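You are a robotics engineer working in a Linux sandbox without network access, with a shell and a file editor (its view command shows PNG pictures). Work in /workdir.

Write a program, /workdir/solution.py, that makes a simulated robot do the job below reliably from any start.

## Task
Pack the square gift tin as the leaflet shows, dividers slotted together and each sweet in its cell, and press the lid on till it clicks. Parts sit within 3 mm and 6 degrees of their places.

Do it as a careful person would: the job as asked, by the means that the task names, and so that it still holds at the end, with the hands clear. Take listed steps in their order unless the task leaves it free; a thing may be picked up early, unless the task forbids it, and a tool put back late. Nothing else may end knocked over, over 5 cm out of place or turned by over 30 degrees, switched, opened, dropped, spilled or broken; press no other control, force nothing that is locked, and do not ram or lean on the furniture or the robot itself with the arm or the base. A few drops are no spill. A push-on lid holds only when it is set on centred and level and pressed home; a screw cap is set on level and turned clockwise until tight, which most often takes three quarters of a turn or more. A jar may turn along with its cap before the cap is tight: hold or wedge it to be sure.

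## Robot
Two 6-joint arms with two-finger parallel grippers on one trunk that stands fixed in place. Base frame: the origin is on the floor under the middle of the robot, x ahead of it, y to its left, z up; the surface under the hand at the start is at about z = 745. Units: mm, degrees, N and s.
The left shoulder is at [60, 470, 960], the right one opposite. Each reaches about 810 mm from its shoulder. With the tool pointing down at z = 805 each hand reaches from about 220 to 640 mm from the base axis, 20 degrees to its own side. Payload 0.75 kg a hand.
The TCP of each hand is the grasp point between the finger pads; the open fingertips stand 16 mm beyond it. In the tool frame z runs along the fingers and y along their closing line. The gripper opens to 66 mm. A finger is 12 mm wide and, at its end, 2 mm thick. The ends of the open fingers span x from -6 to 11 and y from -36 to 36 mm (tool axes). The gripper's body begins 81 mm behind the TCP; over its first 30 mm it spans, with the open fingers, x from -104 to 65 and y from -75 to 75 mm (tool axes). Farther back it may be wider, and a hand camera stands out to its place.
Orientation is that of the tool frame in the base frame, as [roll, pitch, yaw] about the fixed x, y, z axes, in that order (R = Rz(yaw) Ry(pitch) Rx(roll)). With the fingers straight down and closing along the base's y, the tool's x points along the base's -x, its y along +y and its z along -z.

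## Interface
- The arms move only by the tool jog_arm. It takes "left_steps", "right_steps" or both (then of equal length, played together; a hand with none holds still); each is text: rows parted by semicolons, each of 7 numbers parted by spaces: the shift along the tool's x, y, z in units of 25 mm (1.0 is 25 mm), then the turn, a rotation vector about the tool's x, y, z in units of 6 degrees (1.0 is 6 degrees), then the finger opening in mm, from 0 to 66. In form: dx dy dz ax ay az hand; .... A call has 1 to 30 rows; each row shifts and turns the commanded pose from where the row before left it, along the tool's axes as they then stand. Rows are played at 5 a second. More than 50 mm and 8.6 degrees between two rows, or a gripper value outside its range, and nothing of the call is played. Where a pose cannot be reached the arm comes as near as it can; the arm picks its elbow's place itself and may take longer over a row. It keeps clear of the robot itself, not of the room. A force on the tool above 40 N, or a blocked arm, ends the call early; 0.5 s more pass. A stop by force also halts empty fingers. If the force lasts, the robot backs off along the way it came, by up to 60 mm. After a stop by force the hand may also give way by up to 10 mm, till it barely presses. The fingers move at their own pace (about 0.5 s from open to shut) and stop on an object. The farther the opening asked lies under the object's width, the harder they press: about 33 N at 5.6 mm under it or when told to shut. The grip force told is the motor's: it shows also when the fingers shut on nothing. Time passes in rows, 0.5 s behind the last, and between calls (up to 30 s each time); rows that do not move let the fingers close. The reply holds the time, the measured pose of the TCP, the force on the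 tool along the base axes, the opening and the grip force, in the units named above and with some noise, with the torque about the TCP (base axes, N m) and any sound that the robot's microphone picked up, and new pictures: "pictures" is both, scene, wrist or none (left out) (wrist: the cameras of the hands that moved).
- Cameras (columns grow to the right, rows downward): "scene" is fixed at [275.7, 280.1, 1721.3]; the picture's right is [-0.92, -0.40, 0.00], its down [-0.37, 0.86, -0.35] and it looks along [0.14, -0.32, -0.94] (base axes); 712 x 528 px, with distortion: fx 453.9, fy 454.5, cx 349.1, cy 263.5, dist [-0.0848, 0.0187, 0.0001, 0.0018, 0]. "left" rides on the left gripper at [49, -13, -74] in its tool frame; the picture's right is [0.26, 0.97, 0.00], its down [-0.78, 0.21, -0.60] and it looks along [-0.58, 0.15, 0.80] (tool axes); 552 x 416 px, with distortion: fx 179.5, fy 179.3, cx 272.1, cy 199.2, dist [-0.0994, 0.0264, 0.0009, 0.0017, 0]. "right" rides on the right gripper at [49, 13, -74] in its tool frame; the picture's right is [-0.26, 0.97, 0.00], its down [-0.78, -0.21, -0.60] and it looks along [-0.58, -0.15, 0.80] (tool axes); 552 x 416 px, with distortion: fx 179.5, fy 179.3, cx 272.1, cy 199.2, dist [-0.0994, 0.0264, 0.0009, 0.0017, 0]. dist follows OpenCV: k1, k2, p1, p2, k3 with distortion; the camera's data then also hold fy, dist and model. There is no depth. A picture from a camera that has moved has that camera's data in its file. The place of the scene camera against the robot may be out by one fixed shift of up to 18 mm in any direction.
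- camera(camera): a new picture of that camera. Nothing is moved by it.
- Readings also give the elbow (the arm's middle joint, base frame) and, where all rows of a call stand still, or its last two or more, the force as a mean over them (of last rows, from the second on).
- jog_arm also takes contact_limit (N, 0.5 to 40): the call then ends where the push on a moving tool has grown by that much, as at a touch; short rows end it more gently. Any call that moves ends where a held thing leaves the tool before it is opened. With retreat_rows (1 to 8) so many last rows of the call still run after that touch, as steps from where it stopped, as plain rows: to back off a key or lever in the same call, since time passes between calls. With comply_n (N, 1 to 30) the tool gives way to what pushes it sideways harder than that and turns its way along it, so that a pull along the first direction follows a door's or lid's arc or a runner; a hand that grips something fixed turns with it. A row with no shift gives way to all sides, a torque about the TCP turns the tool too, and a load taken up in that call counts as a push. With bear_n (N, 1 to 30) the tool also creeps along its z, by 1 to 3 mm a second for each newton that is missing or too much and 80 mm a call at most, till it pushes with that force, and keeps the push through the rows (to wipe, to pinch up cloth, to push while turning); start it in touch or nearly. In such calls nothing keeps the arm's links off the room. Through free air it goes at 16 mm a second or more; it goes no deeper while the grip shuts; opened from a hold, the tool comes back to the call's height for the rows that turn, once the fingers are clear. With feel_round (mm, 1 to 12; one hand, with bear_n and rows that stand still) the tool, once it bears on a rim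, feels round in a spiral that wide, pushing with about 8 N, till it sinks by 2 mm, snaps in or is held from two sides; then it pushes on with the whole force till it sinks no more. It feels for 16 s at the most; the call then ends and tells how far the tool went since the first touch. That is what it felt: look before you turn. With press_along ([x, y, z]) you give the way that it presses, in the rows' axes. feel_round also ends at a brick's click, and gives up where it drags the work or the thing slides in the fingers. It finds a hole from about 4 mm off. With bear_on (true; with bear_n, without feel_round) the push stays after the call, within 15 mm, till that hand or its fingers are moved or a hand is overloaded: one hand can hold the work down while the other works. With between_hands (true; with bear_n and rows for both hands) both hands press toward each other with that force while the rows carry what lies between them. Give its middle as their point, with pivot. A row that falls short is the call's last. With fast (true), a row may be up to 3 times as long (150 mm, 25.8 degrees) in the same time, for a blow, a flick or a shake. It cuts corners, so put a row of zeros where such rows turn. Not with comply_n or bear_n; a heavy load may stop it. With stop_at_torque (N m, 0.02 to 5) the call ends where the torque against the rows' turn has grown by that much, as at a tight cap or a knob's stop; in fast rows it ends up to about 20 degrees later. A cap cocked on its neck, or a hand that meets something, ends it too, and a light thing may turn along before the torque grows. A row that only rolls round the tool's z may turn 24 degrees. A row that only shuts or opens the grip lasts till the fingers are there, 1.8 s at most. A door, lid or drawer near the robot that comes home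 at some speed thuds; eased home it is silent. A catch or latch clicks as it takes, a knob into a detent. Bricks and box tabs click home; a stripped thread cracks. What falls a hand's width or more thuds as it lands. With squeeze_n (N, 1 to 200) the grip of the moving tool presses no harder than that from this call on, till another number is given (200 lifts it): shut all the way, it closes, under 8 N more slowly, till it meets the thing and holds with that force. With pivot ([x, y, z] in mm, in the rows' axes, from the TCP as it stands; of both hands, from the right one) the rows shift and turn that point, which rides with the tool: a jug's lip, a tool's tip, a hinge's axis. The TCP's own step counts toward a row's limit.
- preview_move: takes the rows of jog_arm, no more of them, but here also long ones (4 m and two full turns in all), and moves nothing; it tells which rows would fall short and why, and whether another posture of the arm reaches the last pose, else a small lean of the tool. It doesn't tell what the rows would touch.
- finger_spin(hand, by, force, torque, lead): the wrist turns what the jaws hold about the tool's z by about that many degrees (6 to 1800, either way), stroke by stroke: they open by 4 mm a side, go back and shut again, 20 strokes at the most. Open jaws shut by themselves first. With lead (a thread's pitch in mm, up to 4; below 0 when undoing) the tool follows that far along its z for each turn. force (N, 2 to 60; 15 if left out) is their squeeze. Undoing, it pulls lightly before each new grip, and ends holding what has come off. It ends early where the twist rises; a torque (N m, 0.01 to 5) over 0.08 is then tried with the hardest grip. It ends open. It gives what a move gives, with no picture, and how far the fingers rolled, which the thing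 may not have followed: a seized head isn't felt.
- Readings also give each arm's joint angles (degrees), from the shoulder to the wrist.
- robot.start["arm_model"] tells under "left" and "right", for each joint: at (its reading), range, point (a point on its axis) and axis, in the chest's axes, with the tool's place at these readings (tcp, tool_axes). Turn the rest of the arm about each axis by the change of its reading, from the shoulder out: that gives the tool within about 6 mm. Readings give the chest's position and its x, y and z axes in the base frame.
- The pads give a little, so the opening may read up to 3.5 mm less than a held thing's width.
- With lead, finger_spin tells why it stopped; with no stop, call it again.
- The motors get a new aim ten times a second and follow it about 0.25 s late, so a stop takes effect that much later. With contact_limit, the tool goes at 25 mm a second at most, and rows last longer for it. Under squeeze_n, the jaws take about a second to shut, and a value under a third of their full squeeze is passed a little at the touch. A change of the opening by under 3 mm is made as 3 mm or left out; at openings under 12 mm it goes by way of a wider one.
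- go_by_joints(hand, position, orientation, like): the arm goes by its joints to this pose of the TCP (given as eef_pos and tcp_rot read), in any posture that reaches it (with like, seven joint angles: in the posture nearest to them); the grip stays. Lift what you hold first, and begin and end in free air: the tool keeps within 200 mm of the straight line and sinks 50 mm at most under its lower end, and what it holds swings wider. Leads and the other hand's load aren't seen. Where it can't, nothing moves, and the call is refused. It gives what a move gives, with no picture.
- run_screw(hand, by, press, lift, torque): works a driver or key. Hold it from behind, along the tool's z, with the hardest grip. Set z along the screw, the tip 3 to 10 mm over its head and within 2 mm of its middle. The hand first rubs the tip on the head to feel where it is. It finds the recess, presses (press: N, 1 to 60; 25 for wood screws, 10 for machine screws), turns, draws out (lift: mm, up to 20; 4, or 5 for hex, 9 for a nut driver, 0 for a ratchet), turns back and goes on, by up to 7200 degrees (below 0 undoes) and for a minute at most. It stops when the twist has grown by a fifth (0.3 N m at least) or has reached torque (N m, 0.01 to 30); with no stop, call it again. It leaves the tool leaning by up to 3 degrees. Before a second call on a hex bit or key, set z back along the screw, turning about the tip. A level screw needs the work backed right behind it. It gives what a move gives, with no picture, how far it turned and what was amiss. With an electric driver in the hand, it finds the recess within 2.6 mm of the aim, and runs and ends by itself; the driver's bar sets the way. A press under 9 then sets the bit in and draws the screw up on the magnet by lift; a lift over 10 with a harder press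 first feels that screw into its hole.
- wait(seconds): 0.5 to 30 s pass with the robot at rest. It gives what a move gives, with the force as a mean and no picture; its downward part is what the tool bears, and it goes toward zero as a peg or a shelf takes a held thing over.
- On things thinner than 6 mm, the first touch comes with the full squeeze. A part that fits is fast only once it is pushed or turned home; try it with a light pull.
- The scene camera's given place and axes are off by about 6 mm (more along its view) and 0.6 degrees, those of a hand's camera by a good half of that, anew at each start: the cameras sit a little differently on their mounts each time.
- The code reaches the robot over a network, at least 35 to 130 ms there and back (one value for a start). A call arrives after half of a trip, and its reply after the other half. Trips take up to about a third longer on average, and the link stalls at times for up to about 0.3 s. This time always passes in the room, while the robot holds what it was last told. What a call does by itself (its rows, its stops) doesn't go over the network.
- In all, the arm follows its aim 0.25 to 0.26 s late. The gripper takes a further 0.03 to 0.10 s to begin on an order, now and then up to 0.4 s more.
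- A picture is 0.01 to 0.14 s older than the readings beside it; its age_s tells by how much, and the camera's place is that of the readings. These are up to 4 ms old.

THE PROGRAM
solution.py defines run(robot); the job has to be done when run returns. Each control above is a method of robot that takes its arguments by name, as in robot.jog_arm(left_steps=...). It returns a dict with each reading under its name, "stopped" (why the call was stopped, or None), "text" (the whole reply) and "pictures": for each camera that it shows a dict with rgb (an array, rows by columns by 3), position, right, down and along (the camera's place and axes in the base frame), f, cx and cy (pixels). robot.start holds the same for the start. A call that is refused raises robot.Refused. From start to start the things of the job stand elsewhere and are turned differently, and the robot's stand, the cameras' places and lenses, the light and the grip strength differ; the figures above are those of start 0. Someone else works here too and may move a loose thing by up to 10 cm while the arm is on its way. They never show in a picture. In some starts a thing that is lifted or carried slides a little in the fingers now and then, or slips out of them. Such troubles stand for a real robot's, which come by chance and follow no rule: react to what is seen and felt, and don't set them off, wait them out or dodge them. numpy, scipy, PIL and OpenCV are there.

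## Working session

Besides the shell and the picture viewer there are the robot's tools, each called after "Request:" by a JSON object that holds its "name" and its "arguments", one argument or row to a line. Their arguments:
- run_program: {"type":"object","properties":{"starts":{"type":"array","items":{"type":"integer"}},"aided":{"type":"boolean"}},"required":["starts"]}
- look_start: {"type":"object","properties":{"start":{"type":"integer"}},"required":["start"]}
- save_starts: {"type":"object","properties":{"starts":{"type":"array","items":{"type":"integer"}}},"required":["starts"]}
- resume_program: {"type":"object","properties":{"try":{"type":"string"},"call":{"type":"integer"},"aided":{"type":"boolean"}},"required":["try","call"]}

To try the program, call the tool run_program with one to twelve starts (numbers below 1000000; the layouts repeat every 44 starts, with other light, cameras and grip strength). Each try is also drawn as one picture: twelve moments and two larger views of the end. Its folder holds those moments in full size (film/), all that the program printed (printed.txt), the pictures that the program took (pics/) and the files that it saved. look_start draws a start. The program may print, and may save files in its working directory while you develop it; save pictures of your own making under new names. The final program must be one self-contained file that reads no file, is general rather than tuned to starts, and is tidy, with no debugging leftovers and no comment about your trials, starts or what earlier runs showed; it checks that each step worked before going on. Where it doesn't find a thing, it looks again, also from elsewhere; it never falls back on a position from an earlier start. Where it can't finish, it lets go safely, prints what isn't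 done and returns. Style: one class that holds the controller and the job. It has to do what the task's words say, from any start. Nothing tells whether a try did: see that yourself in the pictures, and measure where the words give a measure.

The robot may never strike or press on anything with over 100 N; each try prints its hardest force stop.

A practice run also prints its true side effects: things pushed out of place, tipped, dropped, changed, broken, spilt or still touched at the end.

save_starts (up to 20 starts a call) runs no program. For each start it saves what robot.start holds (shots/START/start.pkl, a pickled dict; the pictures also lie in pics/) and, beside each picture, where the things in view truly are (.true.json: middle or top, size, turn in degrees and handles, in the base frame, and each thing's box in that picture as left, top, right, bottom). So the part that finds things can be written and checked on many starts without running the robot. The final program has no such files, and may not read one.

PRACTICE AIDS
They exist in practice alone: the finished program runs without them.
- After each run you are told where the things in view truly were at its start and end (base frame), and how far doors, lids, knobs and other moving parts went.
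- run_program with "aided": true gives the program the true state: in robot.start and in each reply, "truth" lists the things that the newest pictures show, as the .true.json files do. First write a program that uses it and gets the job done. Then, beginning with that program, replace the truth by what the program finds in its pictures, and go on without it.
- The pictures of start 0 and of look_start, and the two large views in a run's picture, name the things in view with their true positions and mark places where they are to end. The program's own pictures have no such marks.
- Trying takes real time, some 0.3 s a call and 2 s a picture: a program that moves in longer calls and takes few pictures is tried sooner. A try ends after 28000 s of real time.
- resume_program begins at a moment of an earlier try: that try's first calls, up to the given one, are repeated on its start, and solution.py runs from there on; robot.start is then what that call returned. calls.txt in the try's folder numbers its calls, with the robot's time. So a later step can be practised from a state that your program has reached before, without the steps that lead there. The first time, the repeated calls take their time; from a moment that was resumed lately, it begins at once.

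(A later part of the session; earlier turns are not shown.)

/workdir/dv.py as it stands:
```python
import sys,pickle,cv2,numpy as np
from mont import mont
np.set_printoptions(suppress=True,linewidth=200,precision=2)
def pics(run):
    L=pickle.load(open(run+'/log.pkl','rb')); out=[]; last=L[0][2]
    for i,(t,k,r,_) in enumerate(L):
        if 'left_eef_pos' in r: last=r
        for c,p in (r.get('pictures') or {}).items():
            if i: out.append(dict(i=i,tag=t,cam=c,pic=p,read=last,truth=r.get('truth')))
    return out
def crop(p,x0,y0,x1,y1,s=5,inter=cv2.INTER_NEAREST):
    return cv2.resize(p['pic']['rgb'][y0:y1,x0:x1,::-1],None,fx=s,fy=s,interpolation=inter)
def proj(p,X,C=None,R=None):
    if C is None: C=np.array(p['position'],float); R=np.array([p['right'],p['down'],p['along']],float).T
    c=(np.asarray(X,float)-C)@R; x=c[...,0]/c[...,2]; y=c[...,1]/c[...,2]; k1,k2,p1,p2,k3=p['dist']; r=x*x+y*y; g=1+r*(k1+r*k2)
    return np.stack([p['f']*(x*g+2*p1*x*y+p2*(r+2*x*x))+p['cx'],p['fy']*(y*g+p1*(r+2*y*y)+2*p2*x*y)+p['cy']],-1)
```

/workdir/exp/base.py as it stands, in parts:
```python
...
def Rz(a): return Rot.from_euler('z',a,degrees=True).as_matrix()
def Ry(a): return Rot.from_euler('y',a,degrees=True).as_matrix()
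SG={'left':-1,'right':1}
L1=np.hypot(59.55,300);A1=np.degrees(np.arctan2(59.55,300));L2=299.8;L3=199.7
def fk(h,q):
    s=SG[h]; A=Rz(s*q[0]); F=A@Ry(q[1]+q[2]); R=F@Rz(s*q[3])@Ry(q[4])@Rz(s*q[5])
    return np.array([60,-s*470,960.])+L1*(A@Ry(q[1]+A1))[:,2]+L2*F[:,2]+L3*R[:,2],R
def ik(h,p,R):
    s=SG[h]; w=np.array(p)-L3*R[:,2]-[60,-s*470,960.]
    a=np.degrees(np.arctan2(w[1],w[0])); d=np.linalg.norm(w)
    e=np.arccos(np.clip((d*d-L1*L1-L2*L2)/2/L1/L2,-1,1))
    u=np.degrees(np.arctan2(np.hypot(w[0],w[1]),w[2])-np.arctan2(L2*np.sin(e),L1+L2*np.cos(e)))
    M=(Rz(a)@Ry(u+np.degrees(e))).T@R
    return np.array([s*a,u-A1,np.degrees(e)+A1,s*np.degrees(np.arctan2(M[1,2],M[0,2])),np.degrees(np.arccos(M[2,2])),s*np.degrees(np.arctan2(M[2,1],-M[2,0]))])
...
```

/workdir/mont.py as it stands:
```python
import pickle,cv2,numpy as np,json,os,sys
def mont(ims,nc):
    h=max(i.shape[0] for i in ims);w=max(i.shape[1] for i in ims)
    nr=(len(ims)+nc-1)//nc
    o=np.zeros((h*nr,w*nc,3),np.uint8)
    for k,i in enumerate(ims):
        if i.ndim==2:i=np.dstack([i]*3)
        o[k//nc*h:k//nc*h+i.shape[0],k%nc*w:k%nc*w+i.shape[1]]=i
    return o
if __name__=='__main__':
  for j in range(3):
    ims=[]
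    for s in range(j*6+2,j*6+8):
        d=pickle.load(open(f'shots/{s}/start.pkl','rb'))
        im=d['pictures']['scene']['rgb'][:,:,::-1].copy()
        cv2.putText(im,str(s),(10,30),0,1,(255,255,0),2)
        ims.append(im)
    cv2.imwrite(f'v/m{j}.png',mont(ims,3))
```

```bash
cd /workdir && cat > cal1.py <<'E'
from dv import *
import json
from scipy.spatial.transform import Rotation as Rot
from scipy.optimize import least_squares
from scipy import ndimage as ni
sys.path.insert(0,'exp')
from base import Rz,fk,ik,SG
def campose(p): return np.array(p['position'],float),Rot.from_matrix(np.array([p['right'],p['down'],p['along']],float).T).as_matrix()
def samp(im,uv): return ni.map_coordinates(im,[uv[...,1],uv[...,0]],order=1,mode='nearest')
def darkmask(rgb):
    f=cv2.GaussianBlur(rgb.astype(np.float32),(0,0),1); m=(f.max(2)<95)&(np.ptp(f,axis=2)<28)
    return cv2.dilate(cv2.morphologyEx(m.astype(np.uint8),cv2.MORPH_OPEN,np.ones((5,5))),np.ones((9,9)))>0
def inview(p,X,C,R):
    c=(X-C)@R; uv=proj(p,X,C,R); h,w=p['rgb'].shape[:2]
    return (c[:,2]>5)&(np.hypot(c[:,0],c[:,1])<2.1*c[:,2])&(uv[:,0]>4)&(uv[:,0]<w-5)&(uv[:,1]>4)&(uv[:,1]<h-5)
def normals(p,X,T,out,C,R):
    uv=proj(p,X,C,R); t=proj(p,X+T*.1,C,R)-uv; t/=np.linalg.norm(t,axis=1)[:,None]; n=t[:,::-1]*[1,-1]
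    w=((proj(p,X+out,C,R)-uv)*n).sum(1); return uv,t,n*np.sign(w)[:,None],abs(w)
def prof(im,uv,t,n,s): return np.mean([samp(im,uv[:,None]+n[:,None]*s[:,None]+k*t[:,None]) for k in(-1.5,-.5,.5,1.5)],0)
D=dict(a=91.5,b=93,H=54,i=90.3,F=2.5)
def upd(C,R,x): return C+x[:3],Rot.from_rotvec(np.radians(x[3:6])).as_matrix()@R
def rim(p,M,dm,C,R,rng,vote):
    out=[]
    for k in range(4):
        Q=Rz(90*k); y=np.arange(-84,85,4.); X=np.c_[y*0+D['a'],y,y*0+D['H']]@Q.T
        X=X[inview(p,X,C,R)]
        if len(X)<5: continue
        uv,t,n,w=normals(p,X,Q[:,1],Q[:,0]*(D['b']-D['a']),C,R)
        w=np.maximum(w,((proj(p,X+Q[:,0]*(D['b']-D['a'])-[0,0,13],C,R)-uv)*n).sum(1))
        s=np.arange(-rng-8,rng+8.01,.25); P=prof(M,uv,t,n,s); bad=samp(dm*1.,uv[:,None]+n[:,None]*s[:,None])>0
        if vote:
            inner=np.roll(ni.maximum_filter1d(P,28,axis=1),22,1); r=np.clip(P-inner-10,0,35)*(np.roll(ni.uniform_filter1d(P,16,axis=1),16,1)<15)*(P>15); r[:,:32]=0;r[:,-32:]=0
            r=ni.maximum_filter1d(r,7,axis=1); u=(uv-uv[0])@t[len(t)//2]; u/=u[-1]; g=np.arange(32,len(s)-32,4)
            I=np.round(g[:,None,None]*(1-u)+g[None,:,None]*u).astype(int); S=r[np.arange(len(u)),I].sum(2); a,b=np.unravel_index(S.argmax(),S.shape)
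            j=I[a,b]; ok=r[np.arange(len(u)),j]>12; off=s[j]-1
            if ok.sum()<7: continue
            fr=w*0
        else:
            st=ni.gaussian_filter1d(P,2.4,axis=1,order=1)*8; rd=-ni.gaussian_filter1d(P,4,axis=1,order=2)*40
            thin=w<2.6; r=np.where(thin[:,None],rd,st); fr=thin*.5*w
            r[abs(s[None]-fr[:,None])>rng]=-1; j=r.argmax(1); ar=np.arange(len(j)); a,b,c=r[ar,j-1],r[ar,j],r[ar,j+1]
            off=s[j]+.25*.5*(a-c)/(a-2*b+c-1e-9); ok=(b>12)&(a>0)&(c>0)&~bad[ar,j]
            ok&=~(thin&((C@Q[:,0])>D['b'])); fr=thin*.5
        out+=[(0,k,X[i]@Q[:,1],fr[i],*(uv[i]+n[i]*off[i]),*n[i]) for i in np.nonzero(ok)[0]]
    return out
def floor(p,B,dm,C,R,rng):
    out=[]
    for k in range(4):
        Q=Rz(90*k); y=np.arange(-84,85,4.); y=y[abs(abs(y)-30)>7]; X=np.c_[y*0+D['i'],y,y*0+D['F']]@Q.T
        Z=X+(C-X)*((D['H']-D['F'])/(C[2]-D['F']))
        X=X[inview(p,X,C,R)&(abs(Z[:,:2]).max(1)<85)]
        if len(X)<5: continue
        uv,t,n,w=normals(p,X,Q[:,1],Q[:,0],C,R)
        s=np.arange(-rng-4,rng+4.01,.25); P=prof(B,uv,t,n,s); bad=samp(dm*1.,uv[:,None]+n[:,None]*s[:,None])>0
        r=-ni.gaussian_filter1d(P,2.4,axis=1,order=1)*8; r[:,abs(s)>rng]=-1; j=r.argmax(1); ar=np.arange(len(j)); a,b,c=r[ar,j-1],r[ar,j],r[ar,j+1]
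        off=s[j]+.25*.5*(a-c)/(a-2*b+c-1e-9); ok=(b>10)&(a>0)&(c>0)&~bad[ar,j]
        out+=[(1,k,X[i]@Q[:,1],0,*(uv[i]+n[i]*off[i]),*n[i]) for i in np.nonzero(ok)[0]]
    return out
QS=np.array([Rz(90*k) for k in range(4)])
def res(p,O,C,R,D=D):
    f=O[:,0]==1; X=np.c_[np.where(f,D['i'],D['a']+O[:,3]*(D['b']-D['a'])),O[:,2],np.where(f,D['F'],D['H'])]
    X=np.einsum('nij,nj->ni',QS[O[:,1].astype(int)],X)
    return ((proj(p,X,C,R)-O[:,4:6])*O[:,6:8]).sum(1)
def fit(p,C0,R0):
    f=p['rgb'].astype(np.float32); M=f@np.float32([1,-2,1]); dm=darkmask(p['rgb']); x=np.zeros(6)
    for rng,vote in((40,1),(12,1),(4,0),(2.5,0),(2,0)):
        C,R=upd(C0,R0,x); O=rim(p,M,dm,C,R,rng,vote)
        if not vote: O+=floor(p,f[...,2],dm,C,R,rng+1)
        O=np.array(O)
        if len(O)<20: return None
        x=least_squares(lambda x:np.r_[res(p,O,*upd(C0,R0,x)),x/[10,10,10,4,4,4]*(2 if vote else .2)],x,loss='cauchy',f_scale=3 if vote else .5).x
    C,R=upd(C0,R0,x); return C,R,O,x
if __name__=='__main__':
  out=[]
  for s in(31,16,4):
    P=pics(f'runs/006_start{s}'); t=[t for t in json.load(open(f'shots/{s}/pics/000_scene.true.json'))['things'] if 'gift' in t['name']][0]
    o=np.array([*t['centre'][:2],745.]); Q=Rz(t['yaw'])
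    for n,e in enumerate(P):
        if e['tag'] not in('tin','stair'): continue
        C,R=campose(e['pic']); r=fit(e['pic'],Q.T@(C-o),Q.T@R)
        if r is None: continue
        rr=res(e['pic'],r[2],r[0],r[1]); nl=len({(a,b) for a,b in r[2][:,:2] if ((r[2][:,0]==a)&(r[2][:,1]==b)).sum()>6})
        if n%9==0: print(s,n,e['cam'],r[3],len(rr),nl,np.median(abs(rr)).round(2))
        out.append(dict(s=s,n=n,cam=e['cam'],tag=e['tag'],C=r[0],R=r[1],O=r[2],o=o,Q=Q,nl=nl,pic={k:v for k,v in e['pic'].items() if k!='rgb'},read={k:v for k,v in e['read'].items() if k!='pictures'}))
  pickle.dump(out,open('cal1.pkl','wb'))
E
time python3 cal1.py
```

```text
31 9 left [ 2.43 -3.32  1.26  2.1  -0.2   0.54] 197 7 0.2
31 18 left [ 2.37 -1.93  2.27  2.53  0.44  0.4 ] 221 7 0.11
31 27 left [ 1.41 -2.11  1.91  2.41 -0.27  0.68] 179 6 0.17
31 36 left [ 3.08 -1.65  1.54  2.31  0.    0.79] 177 7 0.23
31 63 right [-1.36  4.13 -0.24  0.48 -0.66 -0.99] 184 7 0.16
31 72 right [ 5.06 -0.77  0.74 -0.32 -1.21 -0.77] 176 8 0.21
31 81 right [ 4.1   2.42  0.52 -0.03 -1.33 -0.72] 174 6 0.14
31 90 right [ 7.26  2.89  1.   -0.16 -0.47 -0.67] 157 6 0.16
16 9 left [-4.01  9.96  1.21 -2.04 -2.11 -2.48] 124 6 0.27
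16 18 left [-7.7   6.59  1.86 -2.64  1.66 -1.74] 114 6 0.1
16 27 left [-7.06  7.77  1.56 -2.28  0.52 -2.65] 129 6 0.1
16 36 left [-8.12 -1.36  1.65 -2.69 -0.2  -2.82] 99 4 0.12
16 63 right [ 3.45  3.83 -2.12 -1.21  1.79  1.96] 181 6 0.22
16 72 right [ 3.51  3.21 -0.09 -0.94  0.58  1.76] 133 5 0.09
16 81 right [ 1.98  1.77  0.91 -1.11 -0.01  1.83] 128 4 0.11
16 90 right [ 1.67  3.04  1.65 -1.27 -0.19  1.95] 132 5 0.13
4 9 left [ 0.27 -1.86  4.12 -2.55  2.16  2.26] 137 6 0.22
4 18 left [ 5.76  0.76  4.94 -1.74  0.9   2.98] 116 5 0.29
4 27 left [ 4.12 -1.7   4.36 -2.6   2.31  1.42] 174 7 0.19
4 36 left [ 4.15  1.66  3.48 -3.69  2.38  1.63] 119 5 0.07
4 63 right [-4.74 -1.14  5.08  0.95 -0.33 -0.76] 89 4 0.04
4 72 right [ 2.26 -1.63  4.04  0.71  0.37 -0.91] 174 7 0.08
4 81 right [ 0.53  1.04  3.43  0.68 -0.11 -0.82] 145 5 0.12
4 90 right [ 0.42 -0.64  2.    1.1  -0.12 -0.83] 120 5 0.1
real	0m49.500s
user	0m47.946s
sys	0m1.233s
```

```bash
cd /workdir && cat > cal2.py <<'E'
from cal1 import *
A=[e for e in pickle.load(open('cal1.pkl','rb')) if e['nl']>=5]
print(len(A))
def schur(A,fun,g,it=5):
    X=[np.zeros(6) for e in A]
    for _ in range(it):
        H=np.zeros((len(g),)*2); b=np.zeros(len(g)); S=[];al=[]
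        for e,x in zip(A,X):
            z=np.r_[x,g]; r=fun(e,z); J=np.array([(fun(e,z+1e-4*d)-r)/1e-4 for d in np.eye(len(z))]).T; w=1/(1+(r/.3)**2)
            N=J.T@(J*w[:,None]); v=J.T@(w*r); Ai=np.linalg.inv(N[:6,:6]+np.eye(6)*1e-3); H+=N[6:,6:]-N[6:,:6]@Ai@N[:6,6:]; b+=v[6:]-N[6:,:6]@Ai@v[:6]; S.append((Ai,N[:6,6:],v[:6])); al+=list(r)
        d=-np.linalg.solve(H+1e-3*np.eye(len(g)),b); g=g+d
        for x,(Ai,B,v) in zip(X,S): x-=Ai@(v+B@d)
    return g,X,np.median(np.abs(al))
def f1(e,z): return res(e['pic'],e['O'],*upd(e['C'],e['R'],z),dict(a=91.5,b=z[6],H=54,i=z[7],F=z[8]))
def f2(e,z):
    p=dict(e['pic']); p['f']+=z[9];p['fy']+=z[10];p['cx']+=z[11];p['cy']+=z[12];p['dist']=p['dist']+[z[13]/100,z[14]/100,0,0,0]
    return res(p,e['O'],*upd(e['C'],e['R'],z),dict(a=91.5,b=z[6],H=54,i=z[7],F=z[8]))
g,X,m=schur(A,f1,np.array([93,90.3,2.5])); print(g,m)
for s in(31,16,4):
    for c in SG: 
        r=schur([e for e in A if e['s']==s and e['cam']==c and e['tag']=='tin'],f2,np.r_[g,np.zeros(6)]); print(s,c,r[0],r[2].round(3))
for e,x in zip(A,X): e['C'],e['R']=upd(e['C'],e['R'],x)
pickle.dump(A,open('cal2.pkl','wb'))
E
python3 cal2.py
```

```text
224
[93.46 90.27  3.87] 0.06966479372578377
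31 left [93.46 90.3   3.85  0.18  0.13 -0.53 -0.15 -0.2   0.04] 0.058
31 right [93.44 90.36  3.85 -0.12 -0.11 -0.49 -0.71 -0.07  0.01] 0.054
16 left [93.71 90.28  3.94 -0.2  -0.14 -0.44 -0.56 -0.19  0.02] 0.09
16 right [93.58 90.27  4.06 -0.36 -0.29 -0.52 -0.63 -0.21  0.03] 0.066
4 left [93.53 90.39  3.75 -0.37 -0.34 -0.54 -0.36 -0.08 -0.01] 0.066
4 right [93.6  90.53  3.44 -0.14 -0.   -0.45  0.25 -0.19 -0.01] 0.061
```

```bash
cd /workdir && cat > cal3.py <<'E'
from cal1 import *
A=pickle.load(open('cal2.pkl','rb'))
DD=dict(a=91.2,b=93.15,H=54,i=90,F=4)
def pose(r,h): return np.array(r[h+'_eef_pos']),Rot.from_euler('xyz',r[h+'_tcp_rot'],degrees=True).as_matrix()
for e in A:
    p=dict(e['pic']);p['cx']-=.5;p['cy']-=.5
    r=least_squares(lambda x:res(p,e['O'],*upd(e['C'],e['R'],x),DD),np.zeros(6),loss='cauchy',f_scale=.3)
    C,R=upd(e['C'],e['R'],r.x); e['Cw']=e['o']+e['Q']@C; e['Rw']=e['Q']@R; e['med']=np.median(abs(r.fun)); e['Ct'],e['Rt']=C,R
for h in SG:
    T=[]
    for e in A:
        if e['cam']==h:
            p,R=pose(e['read'],h); C,Rc=campose(e['pic']); T.append(np.r_[R.T@(C-p),np.degrees(Rot.from_matrix(R.T@Rc).as_rotvec())])
    T=np.array(T); print(h,np.median(T,0).round(3).tolist(),T.std(0)); m=np.median(T,0); Rm=Rot.from_rotvec(np.radians(m[3:])).as_matrix()
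    for e in A:
        if e['cam']==h:
            C,Rc=campose(e['pic']); R=Rc@Rm.T; e['q']=ik(h,*pose(e['read'],h)); e['q2']=ik(h,C-R@m[:3],R); e['m']=(m[:3],Rm)
pickle.dump(A,open('cal3.pkl','wb'))
E
python3 cal3.py; cat > cal4.py <<'E'
from cal1 import *
from base import Ry,L1,L2,L3,A1
A=pickle.load(open('cal3.pkl','rb'))
def torq(h,q):
    s=SG[h]; B=Rz(s*q[0]); F=B@Ry(q[1]+q[2]); G=F@Rz(s*q[3]); R=G@Ry(q[4])@Rz(s*q[5])
    el=L1*(B@Ry(q[1]+A1))[:,2]; w=el+L2*F[:,2]
    ms=[(.8,el*.65,1),(.7,(el+w)/2,2),(.9,w+R@[-12,0,85],5)]
    ax=[(np.zeros(3),s*B[:,2]),(np.zeros(3),B[:,1]),(el,B[:,1]),(w,s*F[:,2]),(w,G[:,1]),(w,s*R[:,2])]
    return np.array([sum(np.cross(c-o,[0,0,-9.81e-3*m])@a for m,c,k in ms if k>=j) for j,(o,a) in enumerate(ax)])
def resid(E,h,x,key):
    out=[]
    for e in E:
        q=e[key]; t=e['t']; p,R=fk(h,q+x[:6]+x[15:21]*t+x[21:27]*np.tanh(t/.03)+x[27:33]*e['dir'])
        mc,mR=upd(*e['m'],x[6:12]); Q=Rz(x[14]); Rt=Q@e['Rw']@mR.T; pt=e['o']+Q@(e['Cw']-e['o'])+[x[12],x[13],0]-Rt@mc
        out.append(np.r_[pt-p,np.degrees(Rot.from_matrix(Rt@R.T).as_rotvec()),ik(h,pt,Rt)-ik(h,p,R)])
    return np.array(out)
for s in(31,16,4):
  for h in SG:
    E=[e for e in A if e['s']==s and e['cam']==h]
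    for a,e in zip(E[:1]+E,E): e['t']=torq(h,e['q']); e['dir']=np.clip((e['q']-a['q'])/.3,-1,1)*(e['n']==a['n']+1)
    E=[e for e in E if e['med']<.15]
    for name,key,pr in(('off','q',[1e-3]*18),('off','q2',[1e-3]*18),('comp','q2',[1e-3,1,1,3,3,3]+[1e-3]*12),('all','q2',[1e-3,1,1,3,3,3]+[1e-3]*3+[1]*3+[1]*6)):
        sd=np.array([2]*6+[3]*3+[.4]*3+[.3]*3+pr)
        r=least_squares(lambda x:np.r_[(resid(E,h,x,key)[:,:6]/[.5,.5,.5,.15,.15,.15]).ravel(),x/sd],np.zeros(33),loss='soft_l1',max_nfev=12,x_scale=sd)
        rr=resid(E,h,r.x,key); print(s,h,name,key,len(E),1.48*np.median(abs(rr),0))
    x=r.x;print('     off',x[:6],'mount',x[6:12],'comp',x[16:21],'play',x[24:27],'dir',x[27:33])
E
time python3 cal4.py
```

```text
left [49.232, -12.351, -72.958, -31.173, -23.998, 72.399] [0.85 0.78 0.35 0.08 0.12 0.07]
right [48.393, 13.281, -74.279, -25.673, -33.39, 100.749] [0.56 0.58 0.28 0.09 0.09 0.07]
31 left off q 40 [0.25 0.13 0.12 0.06 0.1  0.04 0.03 0.1  0.22 0.07 0.18 0.07]
31 left off q2 40 [0.31 0.18 0.24 0.07 0.1  0.04 0.04 0.11 0.21 0.08 0.16 0.08]
31 left comp q2 40 [0.27 0.18 0.16 0.07 0.1  0.03 0.04 0.11 0.21 0.08 0.19 0.07]
31 left all q2 40 [0.31 0.2  0.16 0.07 0.08 0.03 0.04 0.11 0.21 0.06 0.19 0.07]
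     off [-0.73  0.23 -0.11  1.96  1.07  0.06] mount [ 1.55  0.68  0.88  0.01  0.53 -0.02] comp [-0.01 -0.13  0.02  0.    0.04] play [-0.01 -0.01  0.06] dir [-0.   -0.   -0.   -0.03 -0.01 -0.01]
31 right off q 40 [0.22 0.16 0.21 0.08 0.06 0.05 0.03 0.11 0.22 0.08 0.2  0.08]
31 right off q2 40 [0.23 0.19 0.18 0.07 0.05 0.04 0.03 0.1  0.22 0.06 0.15 0.06]
31 right comp q2 40 [0.24 0.17 0.13 0.06 0.04 0.03 0.03 0.11 0.22 0.06 0.17 0.06]
31 right all q2 40 [0.21 0.2  0.15 0.07 0.06 0.04 0.04 0.12 0.25 0.09 0.18 0.05]
     off [-0.01 -0.65  0.29  0.63 -1.08  0.32] mount [ 0.2   2.98  0.45 -0.31  0.02 -0.02] comp [0.04 0.03 0.38 0.09 0.01] play [-0.01  0.01 -0.01] dir [ 0.01  0.   -0.02 -0.02 -0.01 -0.01]
16 left off q 36 [0.56 0.64 0.51 0.29 0.15 0.07 0.11 0.35 0.71 0.31 0.58 0.21]
16 left off q2 36 [0.43 0.39 0.52 0.16 0.11 0.1  0.09 0.27 0.58 0.13 0.43 0.12]
16 left comp q2 36 [0.31 0.39 0.48 0.15 0.1  0.06 0.1  0.26 0.54 0.11 0.38 0.12]
16 left all q2 36 [0.3  0.4  0.43 0.15 0.1  0.08 0.09 0.26 0.53 0.1  0.36 0.15]
     off [-1.44  1.21 -0.61  2.79  2.46 -4.6 ] mount [-1.64  0.57  0.01 -0.16 -0.07  0.18] comp [-0.02 -0.33 -0.77 -0.24  0.01] play [-0.   -0.    0.05] dir [-0.01 -0.02 -0.01  0.   -0.02 -0.03]
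16 right off q 39 [0.38 0.37 0.28 0.15 0.08 0.07 0.05 0.19 0.39 0.12 0.3  0.14]
16 right off q2 39 [0.21 0.28 0.19 0.13 0.06 0.05 0.04 0.19 0.39 0.09 0.29 0.08]
16 right comp q2 39 [0.24 0.29 0.2  0.13 0.05 0.05 0.05 0.19 0.39 0.09 0.3  0.08]
16 right all q2 39 [0.25 0.32 0.21 0.12 0.05 0.05 0.05 0.19 0.39 0.09 0.31 0.1 ]
     off [-0.99 -0.4   0.46  2.29 -0.2  -3.06] mount [ 0.75  0.35  1.87  0.01 -0.24 -0.07] comp [ 0.01  0.02  0.15 -0.53 -0.02] play [-0.02  0.04 -0.09] dir [-0.01  0.    0.   -0.01 -0.   -0.  ]
4 left off q 34 [0.31 0.48 0.3  0.11 0.09 0.06 0.06 0.15 0.33 0.13 0.23 0.15]
4 left off q2 34 [0.2  0.37 0.21 0.08 0.09 0.04 0.06 0.13 0.29 0.11 0.29 0.12]
4 left comp q2 34 [1.53 0.8  0.48 1.07 1.11 0.34 0.7  0.35 0.76 1.83 0.54 1.61]
4 left all q2 34 [0.36 0.55 0.28 0.11 0.09 0.08 0.06 0.13 0.27 0.11 0.25 0.11]
     off [-1.08 -0.7   0.29  3.69 -0.84 -0.49] mount [-4.08 -0.45  0.86  0.18  0.26  0.04] comp [-0.02  0.18  0.25 -0.28 -0.01] play [-0.02 -0.02 -0.02] dir [ 0.02  0.01 -0.01  0.01 -0.03 -0.01]
4 right off q 35 [0.31 0.25 0.36 0.08 0.09 0.04 0.04 0.13 0.25 0.1  0.18 0.13]
4 right off q2 35 [0.19 0.25 0.32 0.1  0.08 0.04 0.05 0.14 0.34 0.12 0.29 0.09]
4 right comp q2 35 [0.72 1.34 0.45 0.28 0.21 0.13 0.09 0.83 1.75 0.13 1.26 0.16]
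4 right all q2 35 [0.6  1.21 0.51 0.24 0.23 0.15 0.1  0.78 1.69 0.16 1.22 0.2 ]
     off [-0.17 -0.05  0.03  0.33 -0.39  0.7 ] mount [ 0.19 -0.32  0.04  0.01 -0.01  0.03] comp [-0.03  0.04  0.05 -0.07 -0.01] play [ 0.04 -0.06 -0.02] dir [ 0.03  0.02 -0.   -0.02 -0.01  0.04]
real	1m48.199s
user	1m47.875s
sys	0m0.076s
```

```bash
cd /workdir && cat > cal5.py <<'E'
from cal1 import *
A=pickle.load(open('cal3.pkl','rb'))
def resid(E,h,x):
    out=[]; mc,mR=upd(*E[0]['m'],x[6:12]); Q=Rz(x[14])
    for e in E:
        p,R=fk(h,e['q3']+x[:6]); Rt=Q@e['Rw']@mR.T; pt=e['o']+Q@(e['Cw']-e['o'])+[x[12],x[13],x[15]]-Rt@mc
        out.append(np.r_[pt-p,np.degrees(Rot.from_matrix(Rt@R.T).as_rotvec())])
    return np.array(out)
CAL={}
for s in(31,16,4):
  for h in SG:
    E=[e for e in A if e['s']==s and e['cam']==h]; T=[]
    for e in E:
        p,R=fk(h,e['q']); C,Rc=campose(e['pic']); T.append(np.r_[R.T@(C-p),np.degrees(Rot.from_matrix(R.T@Rc).as_rotvec())])
    m=np.median(T,0); Rm=Rot.from_rotvec(np.radians(m[3:])).as_matrix()
    for e in E:
        C,Rc=campose(e['pic']); R=Rc@Rm.T; e['q3']=ik(h,C-R@m[:3],R); e['m']=(m[:3],Rm)
    E=[e for e in E if e['med']<.15]; sd=np.array([3]*6+[3]*3+[.4]*3+[.3]*4); x=np.zeros(16); W=np.array([.3,.3,.3,.1,.1,.1])
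    for it in range(9):
        r=(resid(E,h,x)/W); w=np.repeat(1/(1+(r**2).mean(1)/(4 if it>2 else 300)),6); r=r.ravel()
        if it<3: J=np.array([((resid(E,h,x+1e-3*d)/W).ravel()-r)/1e-3 for d in np.eye(16)]).T
        N=J.T@(J*w[:,None])+np.diag(sd**-2.); x-=np.linalg.solve(N,J.T@(w*r)+x/sd**2)
    print(s,h,'given',m,np.std(T,0),'\n   res',1.48*np.median(abs(resid(E,h,x)),0),'off',x[:6],'mount',x[6:12],'tin',x[12:])
    CAL[s,h]=dict(x=x,m=(m[:3],Rm),true=upd(m[:3],Rm,x[6:12]),o=E[0]['o']+[x[12],x[13],x[15]],Q=Rz(x[14])@E[0]['Q'])
pickle.dump(CAL,open('cal5.pkl','wb'))
E
python3 cal5.py; python3 - <<'E'
from dv import *
ims=[]
for s,c in((31,'left'),(4,'left'),(31,'right')):
  P=pics(f'runs/006_start{s}')
  for g in(66,35,0):
    e=max([e for e in P if e['cam']==c and abs(e['read'][c+'_finger_gap']-g)<1],key=lambda e:np.percentile(e['pic']['rgb'][120:200,190:360,2],75))
    ims.append(crop(e,190,130,360,230,4))
cv2.imwrite('v/a.png',mont(ims,3))
E
```

```text
31 left given [ 48.85 -12.03 -72.9  -31.19 -24.    72.4 ] [0.82 0.69 0.27 0.07 0.08 0.07] 
   res [0.29 0.18 0.23 0.07 0.09 0.03] off [-0.73  0.11 -0.47  1.95  1.02  0.08] mount [ 1.5   0.67  1.14  0.01  0.51 -0.02] tin [-0.41  0.41  0.62 -0.19]
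31 right given [ 48.22  13.29 -74.23 -25.68 -33.39 100.74] [0.52 0.45 0.25 0.09 0.08 0.05] 
   res [0.29 0.19 0.17 0.07 0.05 0.05] off [-0.04 -0.15  0.31  0.65 -1.1   0.28] mount [ 0.25  2.95 -0.52 -0.3   0.05 -0.04] tin [1.34 1.65 0.55 0.26]
16 left given [ 49.36 -12.7  -73.11 -31.19 -24.    72.36] [0.71 0.7  0.39 0.09 0.17 0.06] 
   res [0.37 0.44 0.49 0.16 0.11 0.07] off [-1.46  0.42 -1.01  2.81  2.3  -4.4 ] mount [-1.79  0.33  2.43 -0.22 -0.17  0.08] tin [-1.13  1.38  0.54 -0.2 ]
16 right given [ 48.84  13.26 -74.27 -25.68 -33.39 100.72] [0.48 0.56 0.27 0.1  0.11 0.08] 
   res [0.23 0.28 0.19 0.13 0.06 0.05] off [-0.98 -0.22  0.3   2.29 -0.09 -3.04] mount [ 0.73  0.39  2.01  0.01 -0.25 -0.06] tin [ 0.49  0.66 -0.12  0.32]
4 left given [ 49.46 -12.23 -72.82 -31.16 -23.99  72.44] [0.93 0.85 0.32 0.08 0.07 0.06] 
   res [0.22 0.41 0.24 0.08 0.09 0.05] off [-1.12 -0.63  0.49  3.71 -0.63 -0.83] mount [-4.14 -0.48  1.21  0.19  0.28  0.04] tin [ 0.92 -0.87 -0.34  0.14]
4 right given [ 48.28  13.43 -74.37 -25.67 -33.38 100.8 ] [0.55 0.7  0.3  0.07 0.09 0.06] 
   res [0.14 0.2  0.29 0.09 0.09 0.04] off [-0.01 -0.25  0.57  0.23 -1.24  1.26] mount [-0.16 -1.51 -2.9   0.01  0.1   0.04] tin [ 0.67  0.9  -0.38 -0.02]
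```

View /workdir/v/a.png

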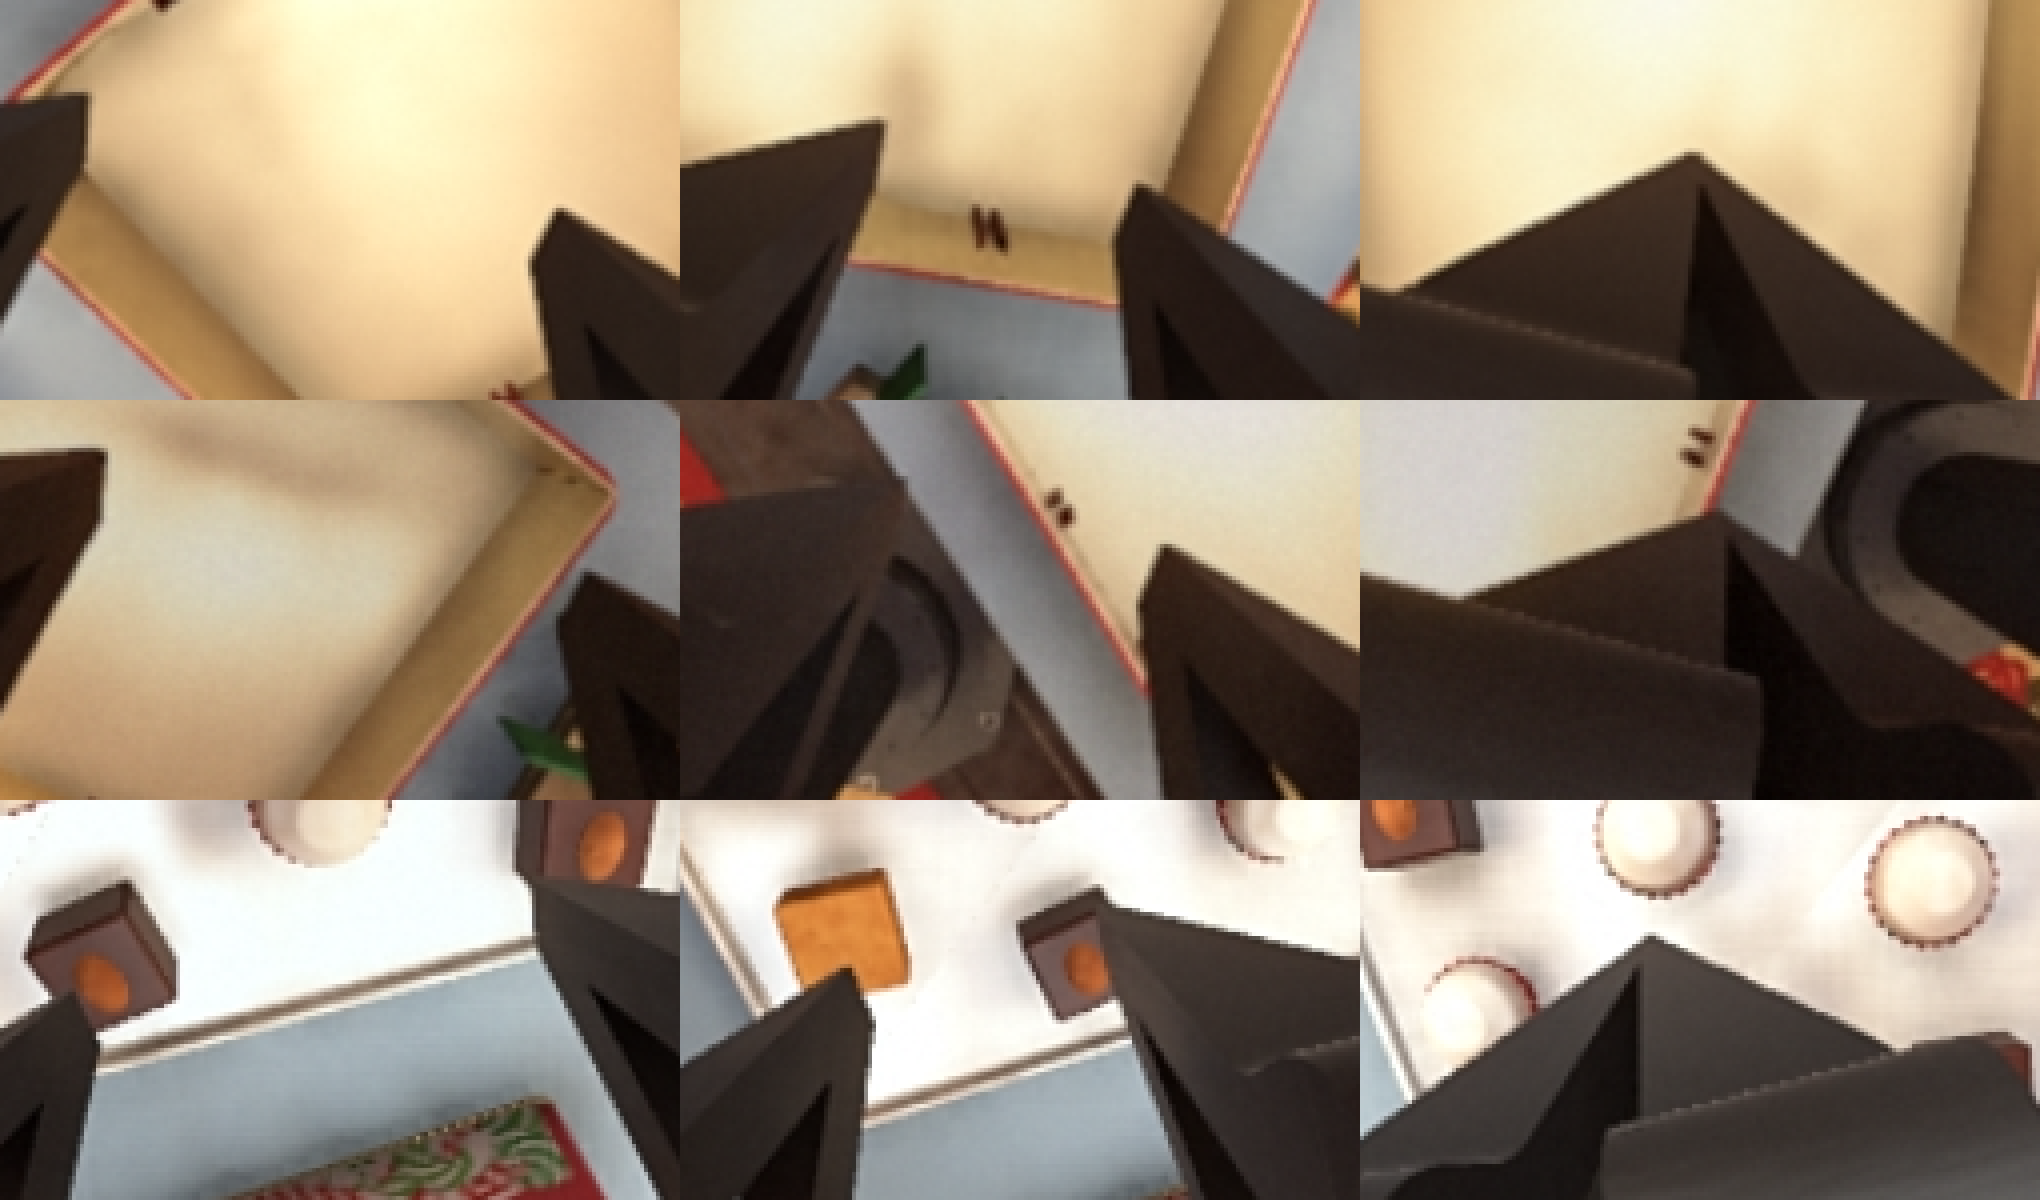

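```bash
cd /workdir && cat > cal6.py <<'E'
from cal1 import *
CAL=pickle.load(open('cal5.pkl','rb'))
V=[]
for s in(31,16,4):
    P=pics(f'runs/006_start{s}')
    for h in SG:
        for g in(0,20,35,50,66):
            E=[e for e in P if e['cam']==h and abs(e['read'][h+'_finger_gap']-g)<1.5]
            E.sort(key=lambda e:-np.percentile(e['pic']['rgb'][130:260,150:400,2],65))
            for e in E[:2]:
                p=dict(e['pic']);p['cx']-=.5;p['cy']-=.5; V.append(dict(k=(s,h),p=p,g=e['read'][h+'_finger_gap'],G=p['rgb'][...,1].astype(np.float32)))
keys=list(CAL)
def edges(z,g,u):
    xa,xb,zt,yt,x1,y1,x2,y2,y0=z[:9]; out=[]
    for sg in(-1,1):
        f=lambda x,y,z_:np.array([x,sg*(g/2+y),z_])
        for a,b in((f(xa,yt,zt),f(x1,y1,-10)),(f(xa,y0,zt),f(xb,y0,zt)),(f(xb,y0,zt),f(x2,y2,-25))): out.append((a+(b-a)*u[:,None],b-a,f(0,5,-5)-(a+b)/2))
    return out
z=np.r_[5,-5,16,2,12,15,-14,0,0,np.zeros(18)]; u=np.linspace(.15,.9,8)
def cam(z,v): i=keys.index(v['k']); C,R=CAL[v['k']]['true']; return C+z[9+3*i:12+3*i],R
for rng in(14,8,4,2):
    for v in V:
        C,R=cam(z,v); v['O']=[]
        for j,(X,T,inn) in enumerate(edges(z,v['g'],u)):
            uv,t,n,w=normals(v['p'],X,T/20,-inn*.05,C,R); s=np.arange(-rng-4,rng+4.01,.25)
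            r=ni.gaussian_filter1d(prof(v['G'],uv,t,n,s),2.4,axis=1,order=1)*8; r[:,abs(s)>rng]=-1; k=r.argmax(1)
            v['O'].append((uv+n*s[k][:,None],n*((r.max(1)>30)&(v['g']>10 or j%3==0))[:,None]))
    def fun(z): return np.r_[np.concatenate([((proj(v['p'],X,*cam(z,v))-m)*n).sum(1) for v in V for (X,_,_),(m,n) in zip(edges(z,v['g'],u),v['O'])]),z[9:]*4]
    r=least_squares(fun,z,loss='soft_l1',f_scale=rng/6,max_nfev=8); z=r.x; print(z[:9],np.median(abs(r.fun[r.fun!=0])))
print(z[9:].reshape(6,3))
ims=[]
for v in [v for v in V if v['k']==(31,'right')][::2][::2]+[v for v in V if v['k']==(16,'left')][::2][::2]:
    im=cv2.resize((255*(v['p']['rgb'][:,:,::-1]/255.)**.6).astype(np.uint8),None,fx=1.25,fy=1.25)
    for sg in(-1,1):
        for part in ([(0,16,5.5),(2,16,5.5),(0,-22,13),(23,-22,13)],[(0,-20,13),(21,-20,13),(27,-32,17),(4,-35,17),(24,-39,17),(0,-45,17)],[(0,-38,17),(19,-38,17),(0,-75,24),(19,-75,24)]):
            X=np.array([[sx*w,sg*(v['g']/2+y),zz] for y,zz,w in part for sx in(-1,1)])
            X=(X[:,None,None]*np.linspace(0,1,5)[:,None]+X[None,:,None]*np.linspace(1,0,5)[:,None]).reshape(-1,3)
            uv=np.clip(proj(v['p'],X,*cam(z,v)),-3000,3000); cv2.polylines(im,[cv2.convexHull((uv*1.25).astype(np.int32))],True,(0,255,0),1)
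    ims.append(im[120:])
cv2.imwrite('v/a.png',mont(ims,3))
E
time python3 cal6.py
```

```text
[  9.3   -1.    14.96  -0.03  14.38  10.48 -15.98   3.9   -0.04] 0.3265644854164649
[  9.09  -1.02  15.35   0.55  14.2   11.76 -15.9    4.09  -0.11] 0.20031202898734832
[  8.94  -1.17  15.58   0.6   14.14  11.95 -15.92   4.09  -0.03] 0.1950904852838956
[  8.9   -1.26  15.67   0.56  14.02  12.23 -15.92   4.08  -0.  ] 0.21932550417763164
[[-0.   -0.79 -0.31]
 [ 0.42 -0.38 -0.14]
 [-0.57 -0.05  1.31]
 [ 0.01 -0.45  0.13]
 [-0.79 -0.66 -1.18]
 [ 0.45 -0.56  0.68]]
real	0m11.155s
user	0m12.532s
sys	0m0.296s
```

View /workdir/v/a.png

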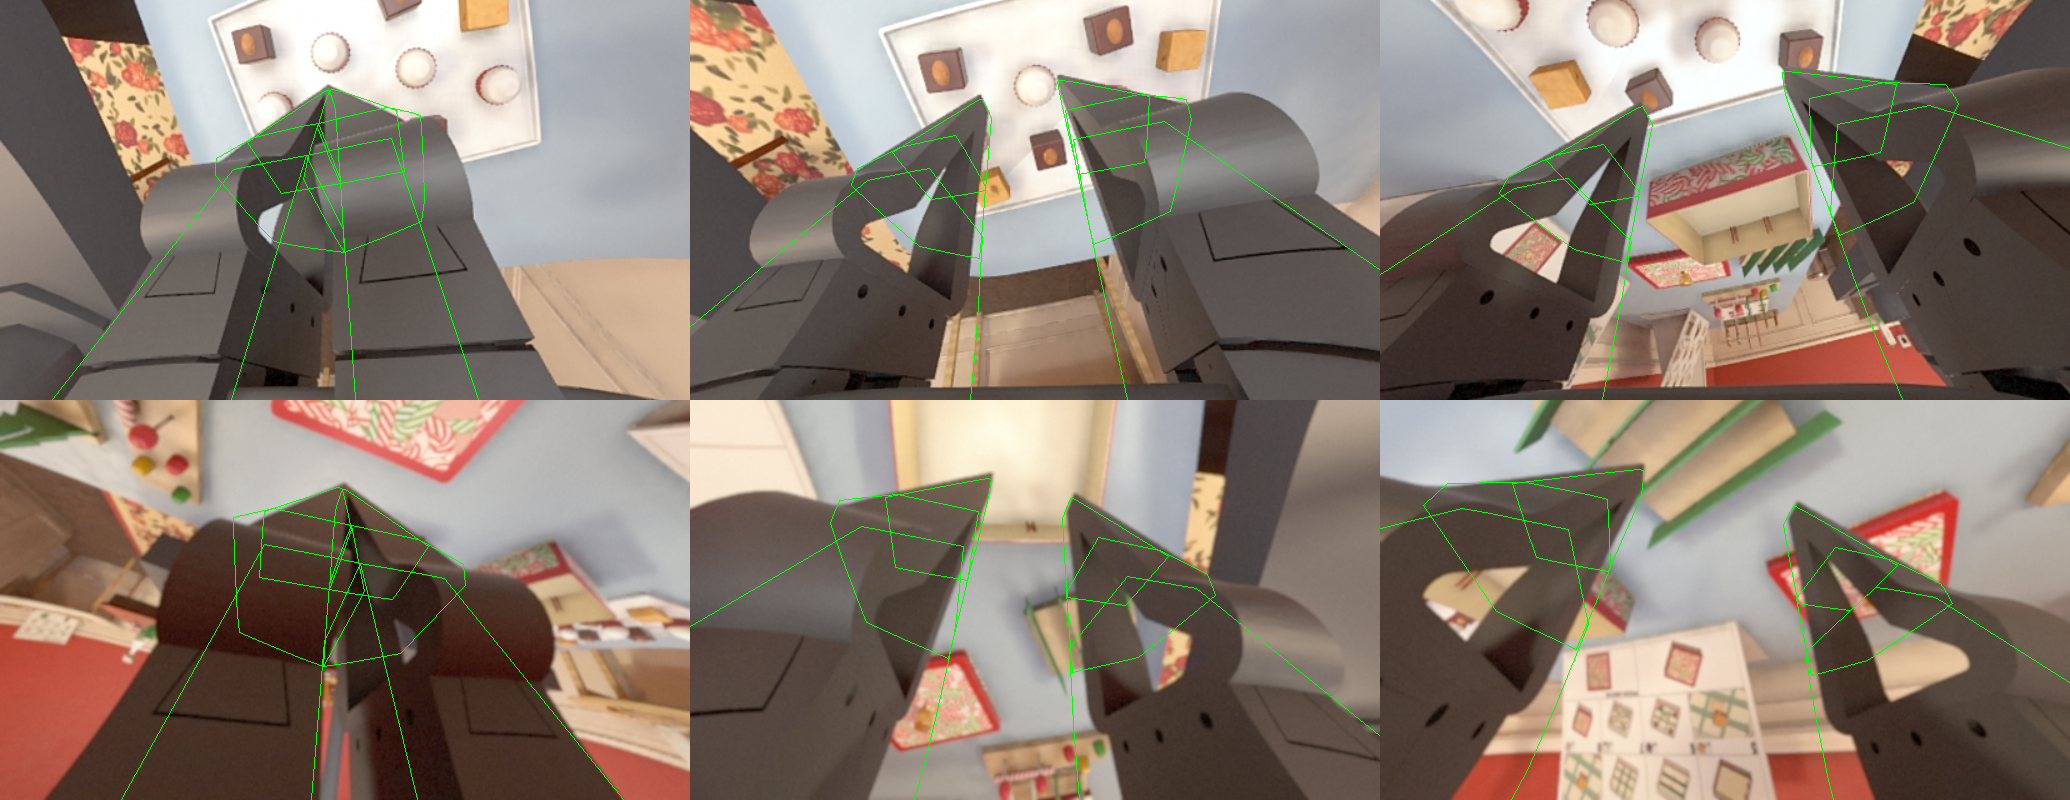

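```bash
cd /workdir
cat > fr.py <<'E'
from cal1 import *
from base import Ry,L1,L2,L3,A1
exec(open('cal4.py').read().split('def resid')[0].split("'rb'))")[1])
def jac(h,q):
    p,R=fk(h,q); J=[]
    for d in np.eye(6):
        a,B=fk(h,q+d*.01); J.append(np.r_[(a-p)/1000,Rot.from_matrix(B@R.T).as_rotvec()]/np.radians(.01))
    return np.array(J).T
for s in(31,16,4):
    L=pickle.load(open(f'runs/006_start{s}/log.pkl','rb'))
    for h in SG:
        D=[];prev=None
        for t,k,r,c in L:
            if h+'_steps' in k:
                q=ik(h,np.array(r[h+'_eef_pos']),Rot.from_euler('xyz',r[h+'_tcp_rot'],degrees=True).as_matrix()); qc=ik(h,*c[h])
                if prev is not None: D.append([qc-q,qc-prev,torq(h,q),jac(h,q).T@np.r_[r[h+'_wrist_force'],r[h+'_wrist_torque']]])
                prev=qc
        D=np.array(D); o=''
        for j in range(6):
            e,d,g,tau=D[:,:,j].T; m=abs(d)>3; X=np.c_[np.sign(d),np.ones(len(d))][m]; c=np.linalg.lstsq(X,e[m],rcond=None)[0]
            k=np.polyfit(e,tau,1); o+=' | %.2f b%+.2f sd%.2f K%.2f r%.2f'%(c[0],c[1],np.std(X@c-e[m]),-k[0],-np.corrcoef(e,tau)[0,1])
            if j==1: X=np.c_[np.sign(d),np.sign(d)*g,np.ones(len(d)),g][m]; c2=np.linalg.lstsq(X,e[m],rcond=None)[0]; ex=(c2,np.std(X@c2-e[m]).round(2),g.mean().round(1))
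        print(s,h[0],o,ex)
E
python3 fr.py
```

```text
31 l  | 0.05 b+0.02 sd0.27 K0.06 r0.04 | 0.70 b-0.60 sd0.36 K0.07 r0.07 | 0.37 b+0.14 sd0.61 K0.93 r0.38 | 0.33 b-0.41 sd0.32 K0.12 r0.39 | 0.27 b-0.04 sd0.39 K-0.07 r-0.02 | 0.30 b+0.13 sd0.32 K-0.00 r-0.01 (array([ 0.08,  0.08,  0.54, -0.15]), np.float64(0.26), np.float64(8.4))
31 r  | 0.00 b-0.03 sd0.16 K0.09 r0.04 | 0.79 b-0.64 sd0.29 K-0.06 r-0.07 | 0.47 b+0.40 sd0.47 K1.17 r0.47 | 0.29 b-0.20 sd0.30 K0.02 r0.08 | 0.28 b-0.36 sd0.27 K-0.50 r-0.18 | 0.27 b-0.04 sd0.24 K0.03 r0.31 (array([ 0.64,  0.02,  0.62, -0.15]), np.float64(0.23), np.float64(8.6))
16 l  | 0.15 b-0.13 sd0.59 K-0.01 r-0.02 | 0.86 b-0.68 sd0.62 K0.11 r0.15 | 0.31 b+0.71 sd1.15 K0.34 r0.23 | 0.28 b-0.19 sd0.34 K0.09 r0.27 | 0.35 b-0.40 sd0.66 K-0.27 r-0.17 | 1.35 b-1.04 sd4.19 K-0.00 r-0.02 (array([ 0.98, -0.  ,  1.2 , -0.24]), np.float64(0.49), np.float64(8.4))
16 r  | -0.00 b+0.07 sd0.15 K0.50 r0.19 | 0.75 b-0.58 sd0.28 K0.03 r0.03 | 0.47 b+0.30 sd0.50 K1.76 r0.68 | 0.31 b-0.17 sd0.31 K0.07 r0.24 | 0.22 b-0.21 sd0.36 K-0.76 r-0.24 | 0.23 b+0.02 sd0.22 K-0.00 r-0.06 (array([ 0.49,  0.04,  0.57, -0.15]), np.float64(0.17), np.float64(8.4))
4 l  | 0.03 b-0.03 sd0.15 K0.17 r0.06 | 0.82 b-0.65 sd0.28 K0.04 r0.04 | 0.49 b+0.26 sd0.43 K1.99 r0.70 | 0.29 b-0.23 sd0.28 K0.11 r0.32 | 0.35 b-0.18 sd0.27 K-0.92 r-0.31 | 0.21 b+0.14 sd0.18 K0.01 r0.11 (array([ 0.56,  0.04,  0.64, -0.16]), np.float64(0.21), np.float64(8.4))
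4 r  | -0.03 b+0.03 sd0.14 K0.41 r0.13 | 0.83 b-0.63 sd0.27 K-0.06 r-0.06 | 0.45 b+0.30 sd0.35 K2.12 r0.59 | 0.29 b-0.18 sd0.30 K0.00 r0.00 | 0.20 b-0.21 sd0.25 K-0.47 r-0.12 | 0.23 b+0.13 sd0.20 K0.01 r0.09 (array([ 0.31,  0.07,  0.76, -0.16]), np.float64(0.14), np.float64(8.9))
```

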